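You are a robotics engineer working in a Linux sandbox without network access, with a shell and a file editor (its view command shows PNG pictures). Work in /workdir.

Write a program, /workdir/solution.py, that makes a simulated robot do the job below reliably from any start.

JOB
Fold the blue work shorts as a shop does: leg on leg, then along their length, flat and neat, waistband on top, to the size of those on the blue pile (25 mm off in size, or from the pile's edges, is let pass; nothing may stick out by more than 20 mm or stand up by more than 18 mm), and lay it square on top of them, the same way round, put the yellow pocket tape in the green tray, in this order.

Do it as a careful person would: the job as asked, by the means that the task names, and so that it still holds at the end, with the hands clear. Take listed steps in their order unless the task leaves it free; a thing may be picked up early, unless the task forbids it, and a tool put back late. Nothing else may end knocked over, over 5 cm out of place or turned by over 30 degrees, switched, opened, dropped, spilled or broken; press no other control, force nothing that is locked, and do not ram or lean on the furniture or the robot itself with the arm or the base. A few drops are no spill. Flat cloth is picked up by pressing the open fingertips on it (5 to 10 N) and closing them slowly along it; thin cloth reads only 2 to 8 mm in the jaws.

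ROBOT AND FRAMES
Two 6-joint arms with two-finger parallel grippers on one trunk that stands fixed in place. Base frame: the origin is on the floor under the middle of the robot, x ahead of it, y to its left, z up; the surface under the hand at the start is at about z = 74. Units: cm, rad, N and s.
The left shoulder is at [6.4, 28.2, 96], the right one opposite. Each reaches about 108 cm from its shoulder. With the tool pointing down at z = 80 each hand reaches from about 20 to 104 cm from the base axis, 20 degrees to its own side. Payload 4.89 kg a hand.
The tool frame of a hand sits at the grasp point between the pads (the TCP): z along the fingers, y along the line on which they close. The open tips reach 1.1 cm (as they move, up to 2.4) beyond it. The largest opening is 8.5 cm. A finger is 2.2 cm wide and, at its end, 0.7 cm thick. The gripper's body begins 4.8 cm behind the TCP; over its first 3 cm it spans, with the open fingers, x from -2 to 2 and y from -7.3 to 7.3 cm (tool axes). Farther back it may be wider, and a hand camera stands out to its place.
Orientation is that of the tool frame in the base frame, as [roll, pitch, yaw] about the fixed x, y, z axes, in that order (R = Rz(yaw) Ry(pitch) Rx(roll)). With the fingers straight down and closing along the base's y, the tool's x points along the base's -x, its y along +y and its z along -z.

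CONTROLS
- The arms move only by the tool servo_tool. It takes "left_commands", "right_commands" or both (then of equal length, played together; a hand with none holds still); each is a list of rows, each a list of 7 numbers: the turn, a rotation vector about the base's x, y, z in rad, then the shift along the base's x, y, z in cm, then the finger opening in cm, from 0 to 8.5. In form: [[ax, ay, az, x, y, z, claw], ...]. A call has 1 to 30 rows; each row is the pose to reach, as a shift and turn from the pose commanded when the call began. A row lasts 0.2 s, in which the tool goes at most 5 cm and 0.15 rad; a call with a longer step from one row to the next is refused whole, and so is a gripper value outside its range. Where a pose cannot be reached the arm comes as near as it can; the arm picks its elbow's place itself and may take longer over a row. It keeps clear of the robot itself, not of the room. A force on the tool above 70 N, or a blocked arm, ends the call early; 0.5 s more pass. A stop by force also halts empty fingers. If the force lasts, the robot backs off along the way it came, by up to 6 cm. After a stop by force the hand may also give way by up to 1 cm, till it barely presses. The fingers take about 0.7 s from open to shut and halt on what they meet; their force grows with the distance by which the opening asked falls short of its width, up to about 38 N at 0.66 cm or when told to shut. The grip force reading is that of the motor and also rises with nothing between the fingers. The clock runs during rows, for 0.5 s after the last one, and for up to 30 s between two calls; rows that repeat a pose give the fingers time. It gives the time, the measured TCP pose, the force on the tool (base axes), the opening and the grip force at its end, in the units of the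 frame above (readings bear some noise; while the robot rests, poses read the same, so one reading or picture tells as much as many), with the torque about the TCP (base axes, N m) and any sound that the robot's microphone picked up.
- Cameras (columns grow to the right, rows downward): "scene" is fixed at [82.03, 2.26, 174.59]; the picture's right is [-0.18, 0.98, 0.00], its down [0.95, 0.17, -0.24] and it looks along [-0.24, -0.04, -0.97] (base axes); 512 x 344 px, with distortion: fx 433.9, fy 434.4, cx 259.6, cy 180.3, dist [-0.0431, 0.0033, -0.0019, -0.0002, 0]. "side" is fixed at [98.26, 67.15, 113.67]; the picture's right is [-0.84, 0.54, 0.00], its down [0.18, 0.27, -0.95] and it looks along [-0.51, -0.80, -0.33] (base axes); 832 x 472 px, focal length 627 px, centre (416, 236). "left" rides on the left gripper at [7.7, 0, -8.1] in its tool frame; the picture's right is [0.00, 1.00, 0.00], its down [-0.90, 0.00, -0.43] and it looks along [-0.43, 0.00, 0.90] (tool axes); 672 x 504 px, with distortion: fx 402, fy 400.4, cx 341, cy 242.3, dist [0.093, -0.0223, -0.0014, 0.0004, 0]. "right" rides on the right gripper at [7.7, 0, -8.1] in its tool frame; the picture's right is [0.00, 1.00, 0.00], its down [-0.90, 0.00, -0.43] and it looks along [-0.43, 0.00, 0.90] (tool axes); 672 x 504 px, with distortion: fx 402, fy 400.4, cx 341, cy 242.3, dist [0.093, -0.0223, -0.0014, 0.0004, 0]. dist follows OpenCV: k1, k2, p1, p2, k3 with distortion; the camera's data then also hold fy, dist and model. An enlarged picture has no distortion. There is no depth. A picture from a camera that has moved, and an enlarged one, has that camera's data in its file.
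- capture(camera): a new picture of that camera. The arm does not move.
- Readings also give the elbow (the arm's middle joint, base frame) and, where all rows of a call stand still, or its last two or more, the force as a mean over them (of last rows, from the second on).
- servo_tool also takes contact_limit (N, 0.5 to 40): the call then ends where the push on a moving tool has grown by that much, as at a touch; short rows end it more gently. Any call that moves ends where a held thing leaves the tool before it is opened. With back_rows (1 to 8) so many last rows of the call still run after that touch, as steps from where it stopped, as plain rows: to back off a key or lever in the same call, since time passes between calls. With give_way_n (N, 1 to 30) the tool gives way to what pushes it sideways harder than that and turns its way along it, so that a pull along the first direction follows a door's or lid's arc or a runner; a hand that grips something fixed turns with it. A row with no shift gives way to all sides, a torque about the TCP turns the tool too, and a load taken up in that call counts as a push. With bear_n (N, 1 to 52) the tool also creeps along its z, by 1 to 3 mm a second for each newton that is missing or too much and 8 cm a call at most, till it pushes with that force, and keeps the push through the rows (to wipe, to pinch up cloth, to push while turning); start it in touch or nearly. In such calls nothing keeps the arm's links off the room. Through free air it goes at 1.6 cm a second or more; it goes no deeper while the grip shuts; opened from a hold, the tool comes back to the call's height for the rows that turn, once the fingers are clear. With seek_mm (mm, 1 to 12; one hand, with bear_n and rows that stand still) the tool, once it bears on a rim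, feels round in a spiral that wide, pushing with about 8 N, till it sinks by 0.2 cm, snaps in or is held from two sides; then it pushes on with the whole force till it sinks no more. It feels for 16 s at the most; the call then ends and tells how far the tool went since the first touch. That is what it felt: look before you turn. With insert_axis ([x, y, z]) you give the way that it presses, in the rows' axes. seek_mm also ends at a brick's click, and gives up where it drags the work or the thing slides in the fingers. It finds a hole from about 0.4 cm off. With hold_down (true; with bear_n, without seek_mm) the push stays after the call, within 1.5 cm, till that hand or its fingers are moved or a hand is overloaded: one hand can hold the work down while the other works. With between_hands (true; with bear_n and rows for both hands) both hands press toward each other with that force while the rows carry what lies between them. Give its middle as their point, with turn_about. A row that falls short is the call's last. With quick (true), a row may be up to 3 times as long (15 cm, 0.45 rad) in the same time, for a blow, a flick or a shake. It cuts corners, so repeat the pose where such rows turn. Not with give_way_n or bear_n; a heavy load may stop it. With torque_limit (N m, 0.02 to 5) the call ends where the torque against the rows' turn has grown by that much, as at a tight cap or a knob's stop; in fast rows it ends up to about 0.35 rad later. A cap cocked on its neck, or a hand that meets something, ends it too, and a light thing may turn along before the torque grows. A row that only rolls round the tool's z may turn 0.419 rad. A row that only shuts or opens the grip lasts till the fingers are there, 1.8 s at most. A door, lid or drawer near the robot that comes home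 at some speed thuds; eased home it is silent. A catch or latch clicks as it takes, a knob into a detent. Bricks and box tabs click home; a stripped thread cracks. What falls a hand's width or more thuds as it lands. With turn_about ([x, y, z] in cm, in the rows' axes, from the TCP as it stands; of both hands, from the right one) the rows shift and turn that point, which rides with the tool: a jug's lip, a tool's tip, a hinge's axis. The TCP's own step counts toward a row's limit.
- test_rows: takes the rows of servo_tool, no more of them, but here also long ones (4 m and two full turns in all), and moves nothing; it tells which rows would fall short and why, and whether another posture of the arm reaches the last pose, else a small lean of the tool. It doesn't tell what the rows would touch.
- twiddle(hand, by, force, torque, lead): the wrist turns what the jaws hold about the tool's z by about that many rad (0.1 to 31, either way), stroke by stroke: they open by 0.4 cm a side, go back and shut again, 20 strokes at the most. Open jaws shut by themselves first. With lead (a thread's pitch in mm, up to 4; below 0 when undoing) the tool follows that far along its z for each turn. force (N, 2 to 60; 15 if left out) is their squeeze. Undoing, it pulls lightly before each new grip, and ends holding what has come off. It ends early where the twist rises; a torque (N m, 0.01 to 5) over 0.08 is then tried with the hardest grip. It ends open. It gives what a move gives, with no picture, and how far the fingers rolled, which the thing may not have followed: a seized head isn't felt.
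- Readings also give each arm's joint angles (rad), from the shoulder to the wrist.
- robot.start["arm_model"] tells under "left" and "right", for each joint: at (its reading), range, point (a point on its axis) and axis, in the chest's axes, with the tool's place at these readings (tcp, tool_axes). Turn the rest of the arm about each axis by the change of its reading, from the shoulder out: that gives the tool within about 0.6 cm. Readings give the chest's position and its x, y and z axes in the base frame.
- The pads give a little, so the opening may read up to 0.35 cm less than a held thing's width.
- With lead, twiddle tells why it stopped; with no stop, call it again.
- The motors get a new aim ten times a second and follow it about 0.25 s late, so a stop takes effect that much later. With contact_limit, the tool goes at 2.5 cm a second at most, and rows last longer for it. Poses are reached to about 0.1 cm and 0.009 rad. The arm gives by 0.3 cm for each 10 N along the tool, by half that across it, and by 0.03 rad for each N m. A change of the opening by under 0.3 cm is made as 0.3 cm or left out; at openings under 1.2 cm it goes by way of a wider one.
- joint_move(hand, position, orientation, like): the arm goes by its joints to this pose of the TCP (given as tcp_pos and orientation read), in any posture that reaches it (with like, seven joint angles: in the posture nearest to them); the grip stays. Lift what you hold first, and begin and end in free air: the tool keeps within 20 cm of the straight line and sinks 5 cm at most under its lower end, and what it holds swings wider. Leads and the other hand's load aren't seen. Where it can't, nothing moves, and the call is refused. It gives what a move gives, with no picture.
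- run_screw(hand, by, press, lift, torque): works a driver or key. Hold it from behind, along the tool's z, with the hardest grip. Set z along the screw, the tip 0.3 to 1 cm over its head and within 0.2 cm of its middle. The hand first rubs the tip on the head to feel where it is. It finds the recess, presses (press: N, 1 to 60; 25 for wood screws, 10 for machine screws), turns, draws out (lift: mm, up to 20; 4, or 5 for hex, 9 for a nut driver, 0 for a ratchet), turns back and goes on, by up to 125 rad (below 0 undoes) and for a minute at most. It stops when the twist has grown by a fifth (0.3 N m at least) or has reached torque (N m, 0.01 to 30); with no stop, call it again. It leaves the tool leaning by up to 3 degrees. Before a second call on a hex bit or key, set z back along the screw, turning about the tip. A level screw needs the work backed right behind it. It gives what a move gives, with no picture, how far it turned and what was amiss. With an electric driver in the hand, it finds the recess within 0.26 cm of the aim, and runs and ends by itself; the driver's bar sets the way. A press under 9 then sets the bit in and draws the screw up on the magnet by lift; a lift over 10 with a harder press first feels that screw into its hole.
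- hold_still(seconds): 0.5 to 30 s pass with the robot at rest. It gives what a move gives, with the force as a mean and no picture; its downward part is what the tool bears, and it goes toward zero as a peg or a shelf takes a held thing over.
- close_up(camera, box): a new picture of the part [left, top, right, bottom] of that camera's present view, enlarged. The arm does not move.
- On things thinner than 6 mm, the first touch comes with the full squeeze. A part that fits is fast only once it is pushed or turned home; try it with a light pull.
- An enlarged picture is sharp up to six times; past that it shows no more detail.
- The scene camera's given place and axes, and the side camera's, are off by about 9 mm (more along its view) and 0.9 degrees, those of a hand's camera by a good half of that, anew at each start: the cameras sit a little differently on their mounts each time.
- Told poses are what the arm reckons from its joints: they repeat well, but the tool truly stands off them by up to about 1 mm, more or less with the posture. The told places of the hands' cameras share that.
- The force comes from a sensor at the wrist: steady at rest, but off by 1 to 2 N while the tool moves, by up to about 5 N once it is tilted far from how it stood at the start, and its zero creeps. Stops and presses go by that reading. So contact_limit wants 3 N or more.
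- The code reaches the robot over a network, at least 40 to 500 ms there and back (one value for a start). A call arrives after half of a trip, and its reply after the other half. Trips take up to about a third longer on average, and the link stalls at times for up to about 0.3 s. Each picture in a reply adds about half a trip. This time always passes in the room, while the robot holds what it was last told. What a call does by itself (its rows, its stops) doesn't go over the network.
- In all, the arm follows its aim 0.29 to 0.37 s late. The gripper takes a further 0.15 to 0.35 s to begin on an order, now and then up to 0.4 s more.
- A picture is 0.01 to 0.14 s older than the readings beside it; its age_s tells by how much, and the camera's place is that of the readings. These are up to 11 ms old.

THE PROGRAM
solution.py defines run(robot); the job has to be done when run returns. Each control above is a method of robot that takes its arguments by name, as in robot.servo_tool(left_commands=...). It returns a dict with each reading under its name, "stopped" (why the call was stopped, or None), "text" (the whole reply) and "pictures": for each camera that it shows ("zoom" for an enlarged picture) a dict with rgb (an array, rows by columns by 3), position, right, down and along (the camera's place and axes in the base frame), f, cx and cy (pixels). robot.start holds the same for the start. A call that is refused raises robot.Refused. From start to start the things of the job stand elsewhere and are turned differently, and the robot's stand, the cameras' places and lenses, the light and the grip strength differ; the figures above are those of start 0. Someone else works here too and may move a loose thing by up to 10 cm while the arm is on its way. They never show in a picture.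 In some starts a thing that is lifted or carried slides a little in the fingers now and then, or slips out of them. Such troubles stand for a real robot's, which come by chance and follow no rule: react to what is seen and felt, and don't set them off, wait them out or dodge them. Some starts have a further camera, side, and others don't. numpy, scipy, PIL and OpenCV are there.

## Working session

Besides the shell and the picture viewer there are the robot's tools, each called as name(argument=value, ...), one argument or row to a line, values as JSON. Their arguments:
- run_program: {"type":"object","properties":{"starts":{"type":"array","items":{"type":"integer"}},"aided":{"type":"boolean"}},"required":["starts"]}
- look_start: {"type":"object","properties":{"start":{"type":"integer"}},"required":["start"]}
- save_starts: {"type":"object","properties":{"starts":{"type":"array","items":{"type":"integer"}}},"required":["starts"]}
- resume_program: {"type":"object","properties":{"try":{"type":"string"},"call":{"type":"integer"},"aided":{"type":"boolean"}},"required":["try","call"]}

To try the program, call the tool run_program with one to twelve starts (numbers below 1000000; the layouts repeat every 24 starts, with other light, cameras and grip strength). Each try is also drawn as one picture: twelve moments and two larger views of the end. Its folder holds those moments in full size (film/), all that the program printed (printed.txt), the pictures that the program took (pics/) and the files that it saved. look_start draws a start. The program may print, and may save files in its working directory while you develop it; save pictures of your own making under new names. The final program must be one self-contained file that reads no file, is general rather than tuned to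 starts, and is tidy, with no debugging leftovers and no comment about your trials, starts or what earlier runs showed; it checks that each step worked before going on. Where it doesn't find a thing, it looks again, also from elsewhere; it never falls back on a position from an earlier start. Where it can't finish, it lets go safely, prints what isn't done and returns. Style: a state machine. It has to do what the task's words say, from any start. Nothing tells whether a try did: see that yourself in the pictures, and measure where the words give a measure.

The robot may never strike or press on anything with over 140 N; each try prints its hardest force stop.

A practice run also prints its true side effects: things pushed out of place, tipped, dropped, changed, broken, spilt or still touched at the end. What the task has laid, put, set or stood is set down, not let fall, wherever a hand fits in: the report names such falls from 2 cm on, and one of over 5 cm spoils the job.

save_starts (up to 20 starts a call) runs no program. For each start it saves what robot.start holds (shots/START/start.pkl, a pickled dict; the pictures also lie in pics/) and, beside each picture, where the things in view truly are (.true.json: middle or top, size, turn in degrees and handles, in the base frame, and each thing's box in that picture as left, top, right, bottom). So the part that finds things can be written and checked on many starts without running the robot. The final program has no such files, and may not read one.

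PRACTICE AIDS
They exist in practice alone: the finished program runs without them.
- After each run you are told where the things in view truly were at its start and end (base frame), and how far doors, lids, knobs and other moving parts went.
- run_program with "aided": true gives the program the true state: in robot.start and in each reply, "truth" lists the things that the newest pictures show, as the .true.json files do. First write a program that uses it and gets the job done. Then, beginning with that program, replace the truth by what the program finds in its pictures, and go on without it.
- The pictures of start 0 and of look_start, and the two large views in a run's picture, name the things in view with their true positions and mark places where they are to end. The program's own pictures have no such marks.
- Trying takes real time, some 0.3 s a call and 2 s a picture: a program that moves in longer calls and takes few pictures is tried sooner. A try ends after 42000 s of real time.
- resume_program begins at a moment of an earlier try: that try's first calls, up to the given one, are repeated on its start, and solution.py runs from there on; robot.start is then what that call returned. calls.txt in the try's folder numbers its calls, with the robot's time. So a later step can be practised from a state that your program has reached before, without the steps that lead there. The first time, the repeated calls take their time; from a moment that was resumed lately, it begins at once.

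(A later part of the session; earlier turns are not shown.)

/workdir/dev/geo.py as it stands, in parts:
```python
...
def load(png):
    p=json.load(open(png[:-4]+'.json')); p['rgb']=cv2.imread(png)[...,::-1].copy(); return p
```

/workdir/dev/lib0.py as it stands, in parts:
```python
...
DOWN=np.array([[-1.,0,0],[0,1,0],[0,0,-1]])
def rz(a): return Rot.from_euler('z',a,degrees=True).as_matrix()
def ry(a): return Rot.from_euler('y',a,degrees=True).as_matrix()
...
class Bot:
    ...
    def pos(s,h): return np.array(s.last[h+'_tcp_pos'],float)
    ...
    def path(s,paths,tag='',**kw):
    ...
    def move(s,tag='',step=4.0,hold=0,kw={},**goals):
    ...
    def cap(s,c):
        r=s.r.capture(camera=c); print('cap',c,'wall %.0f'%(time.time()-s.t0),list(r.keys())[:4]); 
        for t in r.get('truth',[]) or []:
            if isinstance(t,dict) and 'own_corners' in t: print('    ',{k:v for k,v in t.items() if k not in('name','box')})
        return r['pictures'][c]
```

View /workdir/dev/m1.png

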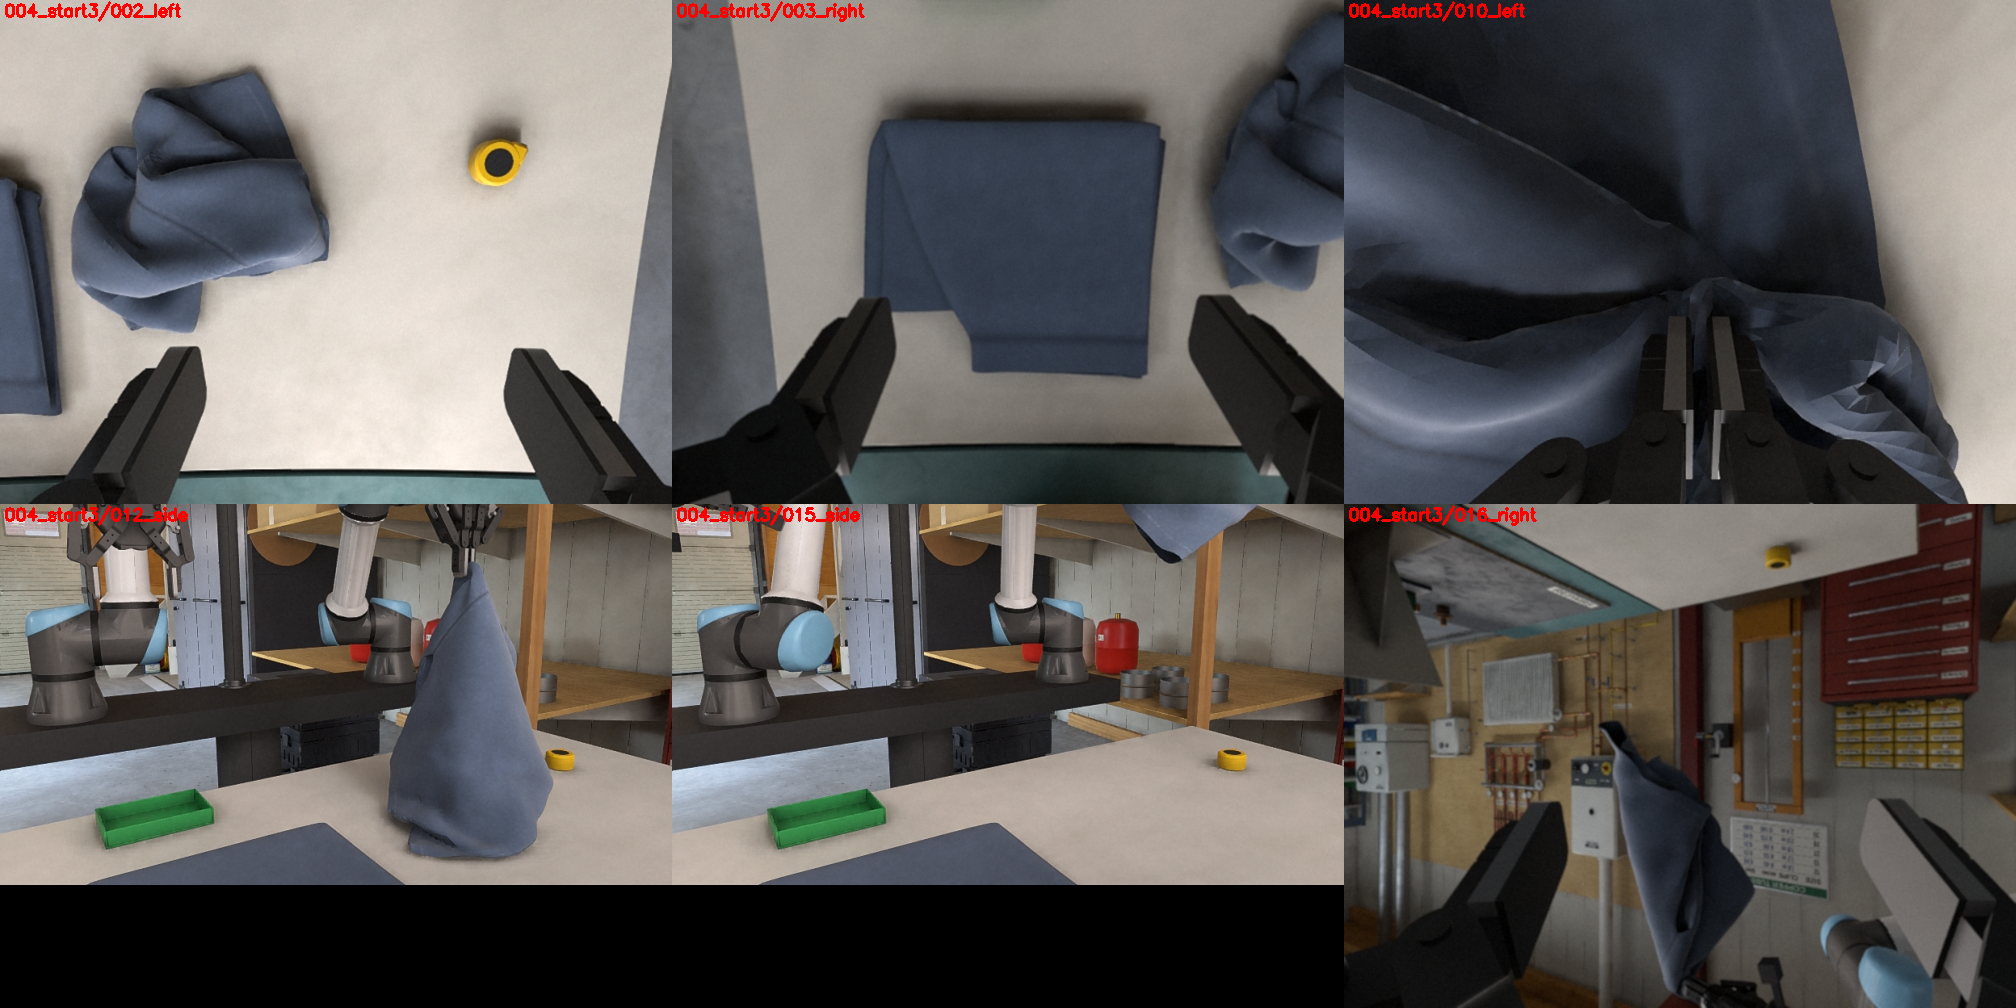

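```bash
cd /workdir; cat > dev/kin.py <<'E'
import numpy as np,pickle
from scipy.spatial.transform import Rotation as Rot
class Arm:
    def __init__(s,start,h):
        m=start['arm_model'][h]; c=np.array(start['chest position']); k=[0,1,3,4,5,6]
        s.at=np.array(m['at'])[k]; s.lim=np.array(m['range'])[k]; s.pt=np.array(m['point'])[k]+c; s.ax=np.array(m['axis'])[k]
        s.ax/=np.linalg.norm(s.ax,axis=1)[:,None]
        s.tcp=np.array(m['tcp'])+c; s.R=np.array(m['tool_axes']).T
    def fk(s,q):
        R=np.eye(3); t=np.zeros(3); P=[];A=[]
        Q=Rot.from_rotvec(s.ax*(q-s.at)[:,None]).as_matrix()
        for i in range(6):
            P.append(R@s.pt[i]+t); A.append(R@s.ax[i])
            t=t+R@(s.pt[i]-Q[i]@s.pt[i]); R=R@Q[i]
        return R@s.tcp+t,R@s.R,np.array(P),np.array(A)
    def ik(s,p,R,q=None,n=60):
        q=s.at.copy() if q is None else q.copy()
        for _ in range(n):
            pp,RR,P,A=s.fk(q)
            e=np.r_[(p-pp)/30,Rot.from_matrix(R@RR.T).as_rotvec()]
            if np.linalg.norm(e)<1e-3: break
            J=np.r_[np.cross(A,pp-P).T/30,A.T]
            d=J.T@np.linalg.solve(J@J.T+1e-3*np.eye(6),e); d*=min(1,0.3/np.abs(d).max())
            q=np.clip(q+d,s.lim[:,0],s.lim[:,1])
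        return q,np.linalg.norm(e)*30
E
python3 - <<'E'
import sys; sys.path.insert(0,'dev')
from kin import *; from lib0 import *
s=pickle.load(open('shots/3/start.pkl','rb'))
L=Arm(s,'left');Rr=Arm(s,'right')
np.set_printoptions(precision=2)
for z in (75,110,130,145,160):
  for tilt in (0,20,30,45,60,80,100):
    row=[]
    q=None;best=0
    for r in range(50,115,1):
        q,e=L.ik(np.array([6+r,42-12.7,z]),ry(-tilt)@DOWN,q)
        if e<.2 and q[2]>0.2: best=r;qb=q
    print(z,tilt,best,np.hypot(best,12.7).round(1),qb if best else '')
E
python3 - <<'E'
import json,glob
for i in range(24):
    d={}
    for j in (i,i+24):
      for f in glob.glob(f'shots/{j}/pics/*.true.json'):
        for t in json.load(open(f))['things']:
            if 'centre' in t: d[t['name']+(str(t['centre'][2]) if 'folded' in t['name'] else '')]=(t['centre'][:2],t.get('yaw'))
    print(i,d.get('green tray'),'pile',d.get('folded blue work shorts76.4'),'heap',d['blue work shorts'][0],'tape',d['yellow pocket tape'][0])
E
```

```text
75 0 91 91.9 [-0.01  1.4   0.27  1.67  1.57 -0.01]
75 20 99 99.8 [-0.01  1.49  0.22  2.05  1.57 -0.01]
75 30 102 102.8 [-0.01  1.53  0.21  2.26  1.57 -0.01]
75 45 104 104.8 [-0.01  1.54  0.35  2.68  1.57 -0.01]
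75 60 105 105.8 [-0.01  1.65  0.29  2.99  1.56 -0.  ]
75 80 102 102.8 [-0.01  1.77  0.29  3.46  1.56 -0.  ]
75 100 95 95.8 [-0.01  1.87  0.3   3.92  1.56  0.  ]
110 0 81 82.0 [-0.01  0.91  0.34  1.25  1.57 -0.01]
110 20 91 91.9 [-0.01  0.97  0.35  1.68  1.57 -0.01]
110 30 96 96.8 [-0.01  1.05  0.29  1.86  1.57 -0.01]
110 45 101 101.8 [-0.01  1.09  0.36  2.24  1.57 -0.01]
110 60 105 105.8 [-0.01  1.21  0.29  2.55  1.56 -0.  ]
110 80 106 106.8 [-0.01  1.32  0.31  3.02  1.56 -0.  ]
110 100 103 103.8 [-0.01  1.43  0.3   3.47  1.56  0.  ]
130 0 66 67.2 [-0.01  0.61  0.32  0.93  1.57 -0.01]
130 20 79 80.0 [-0.01  0.74  0.23  1.32  1.57 -0.01]
130 30 85 85.9 [-0.01  0.81  0.21  1.54  1.57 -0.01]
130 45 92 92.9 [-0.01  0.85  0.31  1.94  1.56 -0.01]
130 60 98 98.8 [-0.01  0.97  0.25  2.27  1.56 -0.  ]
130 80 101 101.8 [-0.01  1.04  0.35  2.79  1.56 -0.  ]
130 100 101 101.8 [-0.01  1.22  0.21  3.18  1.56  0.  ]
145 0 0 12.7 
145 20 61 62.3 [-0.01  0.42  0.3   1.07  1.57 -0.01]
145 30 69 70.2 [-0.01  0.49  0.3   1.32  1.56 -0.01]
145 45 80 81.0 [-0.01  0.64  0.24  1.67  1.56 -0.01]
145 60 88 88.9 [-0.01  0.75  0.24  2.04  1.56 -0.01]
145 80 94 94.9 [-0.01  0.87  0.28  2.55  1.56 -0.  ]
145 100 95 95.8 [-0.01  0.97  0.31  3.03  1.56  0.  ]
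160 0 0 12.7 
160 20 0 12.7 
160 30 0 12.7 
160 45 58 59.4 [-0.02  0.33  0.2   1.32  1.56 -0.01]
160 60 71 72.1 [-0.01  0.46  0.27  1.77  1.56 -0.01]
160 80 82 83.0 [-0.01  0.65  0.25  2.3   1.56 -0.  ]
160 100 86 86.9 [-0.01  0.78  0.27  2.79  1.56  0.  ]
0 ([60.5, -36.0], -90.0) pile ([84.9, -32.7], -85.0) heap [87.1, 3.3] tape [68.9, 24.9]
1 ([60.5, -41.0], -90.0) pile ([87.7, -41.4], -101.0) heap [76.9, -0.4] tape [72.4, 29.3]
2 ([70.5, -26.0], -90.0) pile None heap [91.5, 17.5] tape [86.3, 52.1]
3 ([55.5, -36.0], -90.0) pile ([85.7, -34.5], -90.0) heap [76.5, -0.6] tape [70.3, 31.2]
4 ([60.5, -26.0], -90.0) pile None heap [77.9, 15.9] tape [68.1, 47.7]
5 ([65.5, -36.0], -90.0) pile ([90.5, -31.7], -84.0) heap [88.6, 5.3] tape [63.4, 28.0]
6 ([30.5, -31.0], -90.0) pile ([58.4, -33.8], -78.0) heap [46.7, 5.7] tape [48.3, 32.2]
7 ([42.1, -15.2], -135.0) pile ([59.6, -32.2], -124.0) heap [84.2, 0.5] tape [89.7, 21.2]
8 ([42.1, -15.2], -135.0) pile ([60.2, -34.6], -127.0) heap [84.7, -3.9] tape [91.8, 33.6]
9 ([65.5, -36.0], -90.0) pile ([87.7, -30.8], -79.0) heap [77.6, -0.5] tape [63.4, 34.0]
10 ([60.5, -41.0], -90.0) pile ([84.1, -39.5], -98.0) heap [81.2, -0.5] tape [58.6, 14.7]
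11 ([40.5, -41.0], -90.0) pile ([65.3, -42.7], -85.0) heap [58.1, 1.4] tape [53.1, 22.7]
12 ([55.5, -36.0], -90.0) pile ([82.1, -37.1], -108.0) heap [78.3, 5.8] tape [63.5, 36.3]
13 ([55.5, -36.0], -90.0) pile ([84.9, -35.3], -98.0) heap [81.3, 4.2] tape [54.1, 13.7]
14 ([65.5, -26.0], -90.0) pile None heap [90.3, 14.0] tape [62.9, 45.3]
15 ([60.5, -36.0], -90.0) pile ([82.1, -30.8], -89.0) heap [74.2, 2.3] tape [61.9, 26.1]
16 ([60.5, -41.0], -90.0) pile None heap [74.3, 0.9] tape [67.5, 37.8]
17 ([55.5, -31.0], -90.0) pile ([76.9, -26.6], -79.0) heap [79.1, 6.2] tape [65.0, 30.6]
18 ([60.5, -26.0], -90.0) pile None heap [75.4, 16.9] tape [76.2, 41.4]
19 ([55.5, -36.0], -90.0) pile ([85.0, -36.7], -106.0) heap [75.6, 7.8] tape [70.5, 32.5]
20 ([65.5, -26.0], -90.0) pile None heap [86.5, 16.5] tape [75.9, 34.9]
21 ([40.5, -41.0], -90.0) pile ([69.5, -34.7], -89.0) heap [60.2, 0.4] tape [41.1, 24.2]
22 ([60.5, -31.0], -90.0) pile ([84.5, -25.3], -84.0) heap [84.6, 5.6] tape [61.1, 31.7]
23 ([65.5, -41.0], -90.0) pile ([91.0, -40.9], -66.0) heap [89.9, -2.8] tape [77.0, 24.3]
```

```bash
cd /workdir; cat >> dev/lib0.py <<'E'
BASE={'left':np.array([6.,42.]),'right':np.array([6.,-42.])}
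def azim(h,p):
    d=np.array(p[:2])-BASE[h]; r=np.linalg.norm(d)
    return np.degrees(np.arctan2(d[1],d[0])+(1 if h=='left' else -1)*np.arcsin(12.7/r))
def aim(h,p,tilt,roll=0): return rz(azim(h,p))@ry(-tilt)@DOWN@rz(roll)
def shorts(b):
    for t in b.last.get('truth',[]):
        if 'own_corners' in t: return t
def pinch(b,h,xy,R,w=4.5,z=76.4,tag='pinch'):
    p=np.array([xy[0],xy[1],z])
    P=[]; p0=b.pos(h); n=int(np.ceil(np.linalg.norm(p-p0)/2.5))
    P=[(p0+(p-p0)*k/n,R,w) for k in range(1,n+1)]+[(p,R,w)]
    b.path({h:P},tag+' down')
    b.path({h:[(p+[0,0,0.05*k],R,g) for k,g in enumerate((w*.75,w*.5,w*.25,0,0,0,0))]},tag+' close')
E
cat > dev/e2.py <<'E'
def run(robot):
    b=Bot(robot); print('abs',time.time())
    t=shorts(b); c=np.array(t['centre']); k={76.5:0,77.6:2,74.2:3}[round(c[0],1)]
    cs=sorted(t['corners'],key=lambda q:q[0]); 
    q=np.array({0:cs[0],2:cs[-1],3:max(cs,key=lambda q:q[1])}[k])
    u=(c-q)[:2]; u/=np.linalg.norm(u); g=q[:2]+2.5*u
    A,B=('right','left') if k==2 else ('left','right')
    yaw=(np.degrees(np.arctan2(u[1],u[0]))+90)%180-90
    R=rz(yaw)@DOWN
    look=lambda h:([42,-38 if h=='right' else 38,108],rz(45 if h=='right' else -45)@ry(-65)@DOWN,8.5)
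    b.move('pre',**{A:([g[0],g[1],86],R,4.5),B:look(B)})
    pinch(b,A,g,R)
    H=np.array([70,5,158.])
    b.move('lift',**{A:([g[0],g[1],100],R)})
    b.move('hang',**{A:(H,aim(A,H,75))},hold=3)
    b.cap(B); b.cap('side')
    for rep in range(2):
        oc=np.array(shorts(b)['own_corners']); i=np.argmin(oc[:,2]); lo=oc[i]; print('lowest',i,lo)
        g=lo+[0,0,3.0]; R=aim(B,g,55); 
        back=R[:,2].copy(); back[2]=0; back/=np.linalg.norm(back)
        b.move('pre',**{B:(g-12*back,R,8.5)})
        b.cap(B)
        oc=np.array(shorts(b)['own_corners']); g=oc[i]+[0,0,3.0]
        b.move('in',**{B:(g+back*0.5,R,8.5)},step=3)
        b.move('close',**{B:(None,None,0)})
        b.cap(B)
        if rep==0:
            b.move('lower',**{A:(H+[0,25 if A=='left' else -25,-40],aim(A,H,60)),B:(g+[0,-10 if A=='left' else 10,25],None)})
            b.move('open',**{A:(None,None,8.5)})
            b.move('swap',**{A:look(A)})
            b.move('hang',**{B:(H,aim(B,H,75))},hold=3)
            A,B=B,A
            b.cap(B); b.cap('side')
    pl=np.array([80,32,122.]);pr=np.array([80,-18,122.])
    b.move('level',left=(pl,aim('left',pl,50)),right=(pr,aim('right',pr,50)))
    b.move('stretch',left=(pl+[0,15,0],None),right=(pr+[0,-15,0],None),step=1,kw=dict(contact_limit=4))
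    b.cap('side'); b.cap('scene')
    print('abs',time.time())
E
cat dev/lib0.py dev/e2.py > solution.py
```

```text
(no output)
```

run_program(
  starts=[3,9,15],
  aided=true,
)

```text
start 3: the program ran to its end; ended at 54 s after 27 calls; force stops 0; side effects: work shorts is still touched; picture: runs/005_start3/film.png
truly, at the start (base frame, cm): blue work shorts middle [76.5, -0.6, 76.6], its own corners (two of the hem, then the upper outer ends) [[80.3, 6.5, 74.1], [78.5, -11.1, 74.1], [76.2, 0.5, 76.1], [79.3, 1.0, 76.8]], the middle of its top edge [81.5, 5.8, 76.4], 21% lying open; yellow pocket tape middle [70.3, 31.2, 75.4], turned 158.0 degrees; green tray top [55.5, -36.0, 74.4], turned -90.0 degrees; green tray middle [55.5, -36.0, 75.2], turned -90.0 degrees; folded blue work shorts middle [85.7, -34.5, 76.4], turned -90.0 degrees; folded blue work shorts middle [84.9, -34.6, 74.8], turned -93.0 degrees
truly, at the end (base frame, cm): blue work shorts middle [81.9, 4.6, 106.8], its own corners (two of the hem, then the upper outer ends) [[82.4, 37.3, 117.5], [81.3, -22.7, 118.5], [81.9, -6.6, 85.9], [82.3, 14.9, 84.3]], the middle of its top edge [81.0, 5.3, 88.1], 21% lying open; yellow pocket tape middle [70.3, 31.2, 75.4], turned 158.0 degrees; green tray top [55.5, -36.0, 74.4], turned -90.0 degrees
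.5) ('r', [69.96, 4.92, 158.04], [-0.7, 0.2, -0.4], 0.23, 41.5) []
     {'centre': [74.5, 6.3, 127.7], 'corners': [[63.8, 4.8, 116.9], [80.7, -1.1, 117.8], [85.6, 8.7, 111.4], [63.8, 13.2, 150.2]], 'top_z': 160.8, 'own_corners': [[74.2, 2.4, 100.9], [71.6, 7.8, 155.4], [68.3, 3.5, 118.8], [79.5, 9.9, 102.5]], 'lies_open': 0.11, 'neck': [81.7, 0.7, 113.9]}
cap left wall 1823 ['stopped', 'text', 'taken', 'truth']
     {'centre': [74.4, 6.2, 127.7], 'corners': [[63.8, 4.8, 116.9], [80.6, -1.3, 117.9], [85.5, 8.5, 111.3], [63.8, 13.1, 150.2]], 'top_z': 160.8, 'own_corners': [[74.2, 2.4, 100.9], [71.6, 7.8, 155.4], [68.2, 3.5, 118.8], [79.3, 9.7, 102.5]], 'lies_open': 0.11, 'neck': [81.6, 0.5, 113.9]}
level wall 1936 t 49.0 None ('l', [80.03, 31.94, 122.05], [-1.5, -2.6, -1.7], 0.17, 42.0) ('r', [80.02, -17.94, 121.98], [-0.5, 1.6, 0.0], 0.23, 42.4) []
     {'centre': [83.1, 2.6, 102.1], 'corners': [[78.9, 30.2, 109.8], [77.3, -18.3, 100.9], [81.6, -20.6, 116.9], [84.1, 32.2, 119.3]], 'top_z': 125.1, 'own_corners': [[82.9, 31.9, 117.3], [81.3, -16.1, 118.5], [83.3, -16.1, 81.5], [83.1, 17.0, 78.2]], 'lies_open': 0.16, 'neck': [85.8, 1.4, 80.7]}
stretch wall 2042 t 52.8 stopped in row 9 (right hand): the force on the tool changed by as much as was asked; the commanded pose now lies on the row's line, as far along as the tool got ('l', [79.96, 38.46, 122.03], [-1.3, -4.2, -1.5], 0.17, 41.6) ('r', [80.02, -24.48, 122.09], [-0.4, 3.8, -0.5], 0.23, 41.8) []
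     {'centre': [82.1, 4.5, 106.9], 'corners': [[82.0, 38.5, 122.5], [78.1, -24.8, 123.6], [85.7, -24.8, 115.2], [83.6, 38.8, 120.6]], 'top_z': 125.3, 'own_corners': [[82.4, 37.3, 117.5], [81.3, -22.7, 118.5], [81.3, -7.2, 86.1], [82.8, 15.2, 84.3]], 'lies_open': 0.2, 'neck': [82.0, 4.8, 88.1]}
cap side wall 2047 ['stopped', 'text', 'taken', 'truth']
     {'centre': [82.1, 4.5, 106.8], 'corners': [[78.1, -24.8, 123.6], [85.8, -24.8, 115.3], [83.6, 38.8, 120.6], [82.0, 38.5, 122.5]], 'top_z': 125.3, 'own_corners': [[82.4, 37.3, 117.5], [81.3, -22.7, 118.5], [81.9, -6.6, 85.9], [82.8, 14.4, 84.2]], 'lies_open': 0.21, 'neck': [82.1, 5.4, 88.1]}
cap scene wall 2056 ['stopped', 'text', 'taken', 'truth']
     {'centre': [82.0, 4.6, 106.8], 'corners': [[82.0, 38.5, 122.5], [78.1, -24.8, 123.6], [86.5, -24.2, 114.3], [83.6, 38.8, 120.6]], 'top_z': 125.3, 'own_corners': [[82.5, 37.3, 117.5], [81.3, -22.7, 118.5], [82.0, -6.7, 86.0], [82.3, 14.8, 84.3]], 'lies_open': 0.21, 'neck': [80.7, 5.6, 88.1]}
abs 1798459618.6684682

start 9: the program ran to its end; ended at 59 s after 27 calls; force stops 0; side effects: work shorts is still touched; picture: runs/005_start9/film.png
truly, at the start (base frame, cm): blue work shorts middle [77.6, -0.5, 76.6], its own corners (two of the hem, then the upper outer ends) [[79.9, 7.2, 74.1], [81.6, -10.3, 74.1], [77.0, 0.5, 76.1], [80.0, 1.7, 76.8]], the middle of its top edge [81.3, 6.8, 76.4], 21% lying open; yellow pocket tape middle [63.3, 34.0, 75.4], turned -91.0 degrees; green tray top [65.5, -36.0, 74.4], turned -90.0 degrees; green tray middle [65.5, -36.0, 75.2], turned -90.0 degrees; folded blue work shorts middle [87.7, -30.8, 76.4], turned -79.0 degrees; folded blue work shorts middle [87.1, -30.3, 74.8], turned -82.0 degrees
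truly, at the end (base frame, cm): blue work shorts middle [83.5, -32.4, 114.3], its own corners (two of the hem, then the upper outer ends) [[87.7, -26.2, 96.7], [79.0, -25.8, 112.7], [74.7, -27.1, 120.1], [92.3, -35.2, 101.4]], the middle of its top edge [77.8, -33.6, 107.5], 12% lying open; yellow pocket tape middle [63.3, 34.0, 75.4], turned -91.0 degrees; green tray top [65.5, -36.0, 74.4], turned -90.0 degrees
18, 'neck': [78.9, -19.2, 74.3]}
close wall 1847 t 47.4 None ('l', [69.96, 4.96, 158.04], [-0.5, 0.2, 0.5], 0.0, 28.5) ('r', [80.21, -11.43, 77.88], [-7.4, -4.4, 20.9], 1.92, 40.5) []
     {'centre': [83.8, -12.7, 76.9], 'corners': [[71.4, -13.2, 75.5], [87.8, -23.7, 79.7], [97.1, -9.1, 75.5], [81.9, 0.1, 75.2]], 'top_z': 84.0, 'own_corners': [[93.3, -8.8, 74.1], [81.6, -1.3, 74.2], [73.0, -6.6, 76.0], [82.7, -24.6, 78.1]], 'lies_open': 0.17, 'neck': [79.1, -17.9, 74.5]}
cap right wall 1859 ['stopped', 'text', 'taken', 'truth']
     {'centre': [83.8, -12.7, 76.9], 'corners': [[71.4, -13.2, 75.5], [87.8, -23.7, 79.7], [97.1, -9.1, 75.5], [81.9, 0.1, 75.2]], 'top_z': 84.0, 'own_corners': [[93.3, -8.8, 74.1], [81.6, -1.3, 74.2], [73.0, -6.6, 76.0], [82.7, -24.6, 78.1]], 'lies_open': 0.17, 'neck': [79.1, -17.9, 74.5]}
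level wall 2084 t 51.3 None ('l', [80.14, 32.05, 122.01], [-0.3, 0.6, 0.4], 0.0, 28.8) ('r', [80.17, -17.88, 120.81], [-2.5, -1.0, -3.9], 1.52, 38.6) []
     {'centre': [83.6, -17.3, 113.1], 'corners': [[71.5, -16.4, 117.1], [81.5, -25.0, 114.3], [94.5, -19.4, 105.1], [89.3, -8.1, 110.8]], 'top_z': 124.2, 'own_corners': [[88.2, -11.2, 95.5], [79.2, -10.7, 111.4], [74.8, -12.0, 118.9], [92.5, -20.5, 100.3]], 'lies_open': 0.12, 'neck': [78.0, -18.6, 106.4]}
stretch wall 2356 t 58.2 None ('l', [79.96, 46.99, 121.96], [0.1, 0.9, 0.4], 0.0, 29.0) ('r', [80.0, -33.04, 122.0], [-2.2, -0.1, -3.2], 1.52, 39.1) []
     {'centre': [83.5, -32.5, 114.3], 'corners': [[73.4, -28.4, 120.0], [75.8, -38.3, 112.5], [94.4, -35.1, 106.4], [89.3, -23.4, 111.9]], 'top_z': 125.4, 'own_corners': [[88.0, -27.0, 96.6], [79.1, -25.9, 112.6], [74.7, -27.1, 120.1], [92.4, -36.1, 101.5]], 'lies_open': 0.12, 'neck': [77.9, -33.7, 107.5]}
cap side wall 2366 ['stopped', 'text', 'taken', 'truth']
     {'centre': [83.5, -32.4, 114.3], 'corners': [[71.4, -31.5, 118.3], [81.4, -40.1, 115.5], [94.4, -34.1, 106.3], [89.1, -23.1, 112.0]], 'top_z': 125.4, 'own_corners': [[87.8, -26.0, 96.7], [79.0, -25.8, 112.7], [74.7, -27.1, 120.1], [92.4, -35.1, 101.4]], 'lies_open': 0.12, 'neck': [77.9, -33.6, 107.5]}
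cap scene wall 2379 ['stopped', 'text', 'taken', 'truth']
     {'centre': [83.5, -32.5, 114.3], 'corners': [[73.4, -28.4, 120.0], [75.8, -38.3, 112.5], [94.4, -34.9, 106.4], [89.3, -23.4, 111.9]], 'top_z': 125.4, 'own_corners': [[88.3, -26.8, 96.7], [79.1, -25.9, 112.6], [74.7, -27.1, 120.1], [92.4, -36.0, 101.5]], 'lies_open': 0.12, 'neck': [77.9, -33.7, 107.6]}
abs 1798459940.9723222

start 15: the program ran to its end; ended at 65 s after 27 calls; force stops 0; side effects: work shorts is still touched; picture: runs/005_start15/film.png
truly, at the start (base frame, cm): blue work shorts middle [74.2, 2.3, 76.6], its own corners (two of the hem, then the upper outer ends) [[77.2, 9.8, 74.1], [77.4, -7.8, 74.1], [73.8, 3.4, 76.1], [76.8, 4.3, 76.8]], the middle of its top edge [78.5, 9.3, 76.4], 21% lying open; yellow pocket tape middle [61.9, 26.0, 75.4], turned -39.0 degrees; green tray top [60.5, -36.0, 74.4], turned -90.0 degrees; folded blue work shorts middle [82.1, -30.8, 76.4], turned -89.0 degrees; green tray middle [60.5, -36.0, 75.2], turned -90.0 degrees; folded blue work shorts middle [81.3, -31.0, 74.8], turned -92.0 degrees
truly, at the end (base frame, cm): blue work shorts middle [79.7, -19.2, 89.9], its own corners (two of the hem, then the upper outer ends) [[86.5, 2.6, 74.1], [82.7, -32.9, 118.4], [69.1, -26.6, 84.9], [73.0, -7.3, 74.3]], the middle of its top edge [76.7, -19.9, 77.4], 22% lying open; yellow pocket tape middle [61.9, 26.0, 75.4], turned -39.0 degrees; green tray top [60.5, -36.0, 74.4], turned -90.0 degrees
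, [73.1, 12.1, 120.2], [73.4, -1.2, 97.7]], 'lies_open': 0.12, 'neck': [65.3, 5.2, 110.8]}
close wall 2045 t 52.1 None ('l', [79.99, 6.61, 97.42], [-1.0, -0.8, -0.7], 0.0, 32.5) ('r', [69.97, 4.98, 158.06], [0.3, -2.6, -2.8], 0.24, 39.6) []
     {'centre': [72.6, 5.7, 123.3], 'corners': [[63.1, 0.6, 109.2], [86.1, 1.9, 98.6], [84.8, 9.7, 98.9], [66.1, 12.3, 117.0]], 'top_z': 160.4, 'own_corners': [[83.9, 3.2, 95.1], [73.6, 6.4, 156.1], [74.7, 11.8, 120.4], [68.9, 1.9, 97.5]], 'lies_open': 0.11, 'neck': [63.7, 7.9, 111.0]}
cap left wall 2057 ['stopped', 'text', 'taken', 'truth']
     {'centre': [72.6, 5.7, 123.3], 'corners': [[66.2, 12.3, 117.0], [63.1, 0.6, 109.2], [86.1, 1.9, 98.6], [84.7, 9.8, 98.9]], 'top_z': 160.4, 'own_corners': [[84.0, 3.2, 95.1], [73.6, 6.4, 156.1], [74.7, 11.8, 120.4], [68.9, 1.9, 97.5]], 'lies_open': 0.11, 'neck': [63.8, 7.9, 111.0]}
level wall 2127 t 56.1 None ('l', [79.92, 32.02, 122.08], [-0.9, -0.9, -0.9], 0.0, 32.8) ('r', [80.0, -18.0, 122.07], [1.2, -2.1, -1.3], 0.24, 39.6) []
     {'centre': [79.9, -13.3, 89.1], 'corners': [[69.3, -4.0, 74.6], [76.2, -22.3, 78.6], [85.0, -21.2, 115.3], [91.4, 1.5, 74.7]], 'top_z': 124.3, 'own_corners': [[86.3, 3.1, 74.2], [82.7, -17.9, 118.6], [73.4, -11.8, 84.3], [73.1, -7.2, 74.2]], 'lies_open': 0.17, 'neck': [77.2, -19.3, 77.3]}
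stretch wall 2313 t 63.2 None ('l', [80.07, 46.94, 121.9], [-0.4, -0.9, -1.1], 0.0, 32.2) ('r', [79.99, -33.02, 121.92], [0.5, -0.9, -2.4], 0.24, 40.1) []
     {'centre': [79.7, -19.2, 89.9], 'corners': [[69.4, -29.0, 84.5], [85.8, -35.7, 115.1], [92.9, -0.3, 75.1], [70.2, -2.9, 75.5]], 'top_z': 124.2, 'own_corners': [[86.5, 2.6, 74.1], [82.7, -32.9, 118.4], [69.0, -27.1, 84.9], [73.0, -7.3, 74.3]], 'lies_open': 0.22, 'neck': [76.7, -19.9, 77.4]}
cap side wall 2325 ['stopped', 'text', 'taken', 'truth']
     {'centre': [79.8, -19.1, 89.9], 'corners': [[69.5, -28.2, 84.5], [85.8, -35.7, 115.1], [92.9, -0.3, 75.1], [70.2, -2.9, 75.5]], 'top_z': 124.2, 'own_corners': [[86.5, 2.6, 74.1], [82.7, -32.9, 118.4], [69.4, -26.2, 84.9], [73.0, -7.3, 74.3]], 'lies_open': 0.22, 'neck': [76.7, -19.9, 77.4]}
cap scene wall 2338 ['stopped', 'text', 'taken', 'truth']
     {'centre': [79.8, -19.1, 89.9], 'corners': [[69.6, -28.4, 84.5], [85.9, -35.7, 115.1], [92.9, -0.3, 75.1], [70.2, -2.9, 75.5]], 'top_z': 124.2, 'own_corners': [[86.5, 2.6, 74.1], [82.7, -32.9, 118.4], [69.3, -26.4, 84.9], [73.0, -7.3, 74.3]], 'lies_open': 0.22, 'neck': [76.7, -19.9, 77.4]}
abs 1798459894.6950772
```

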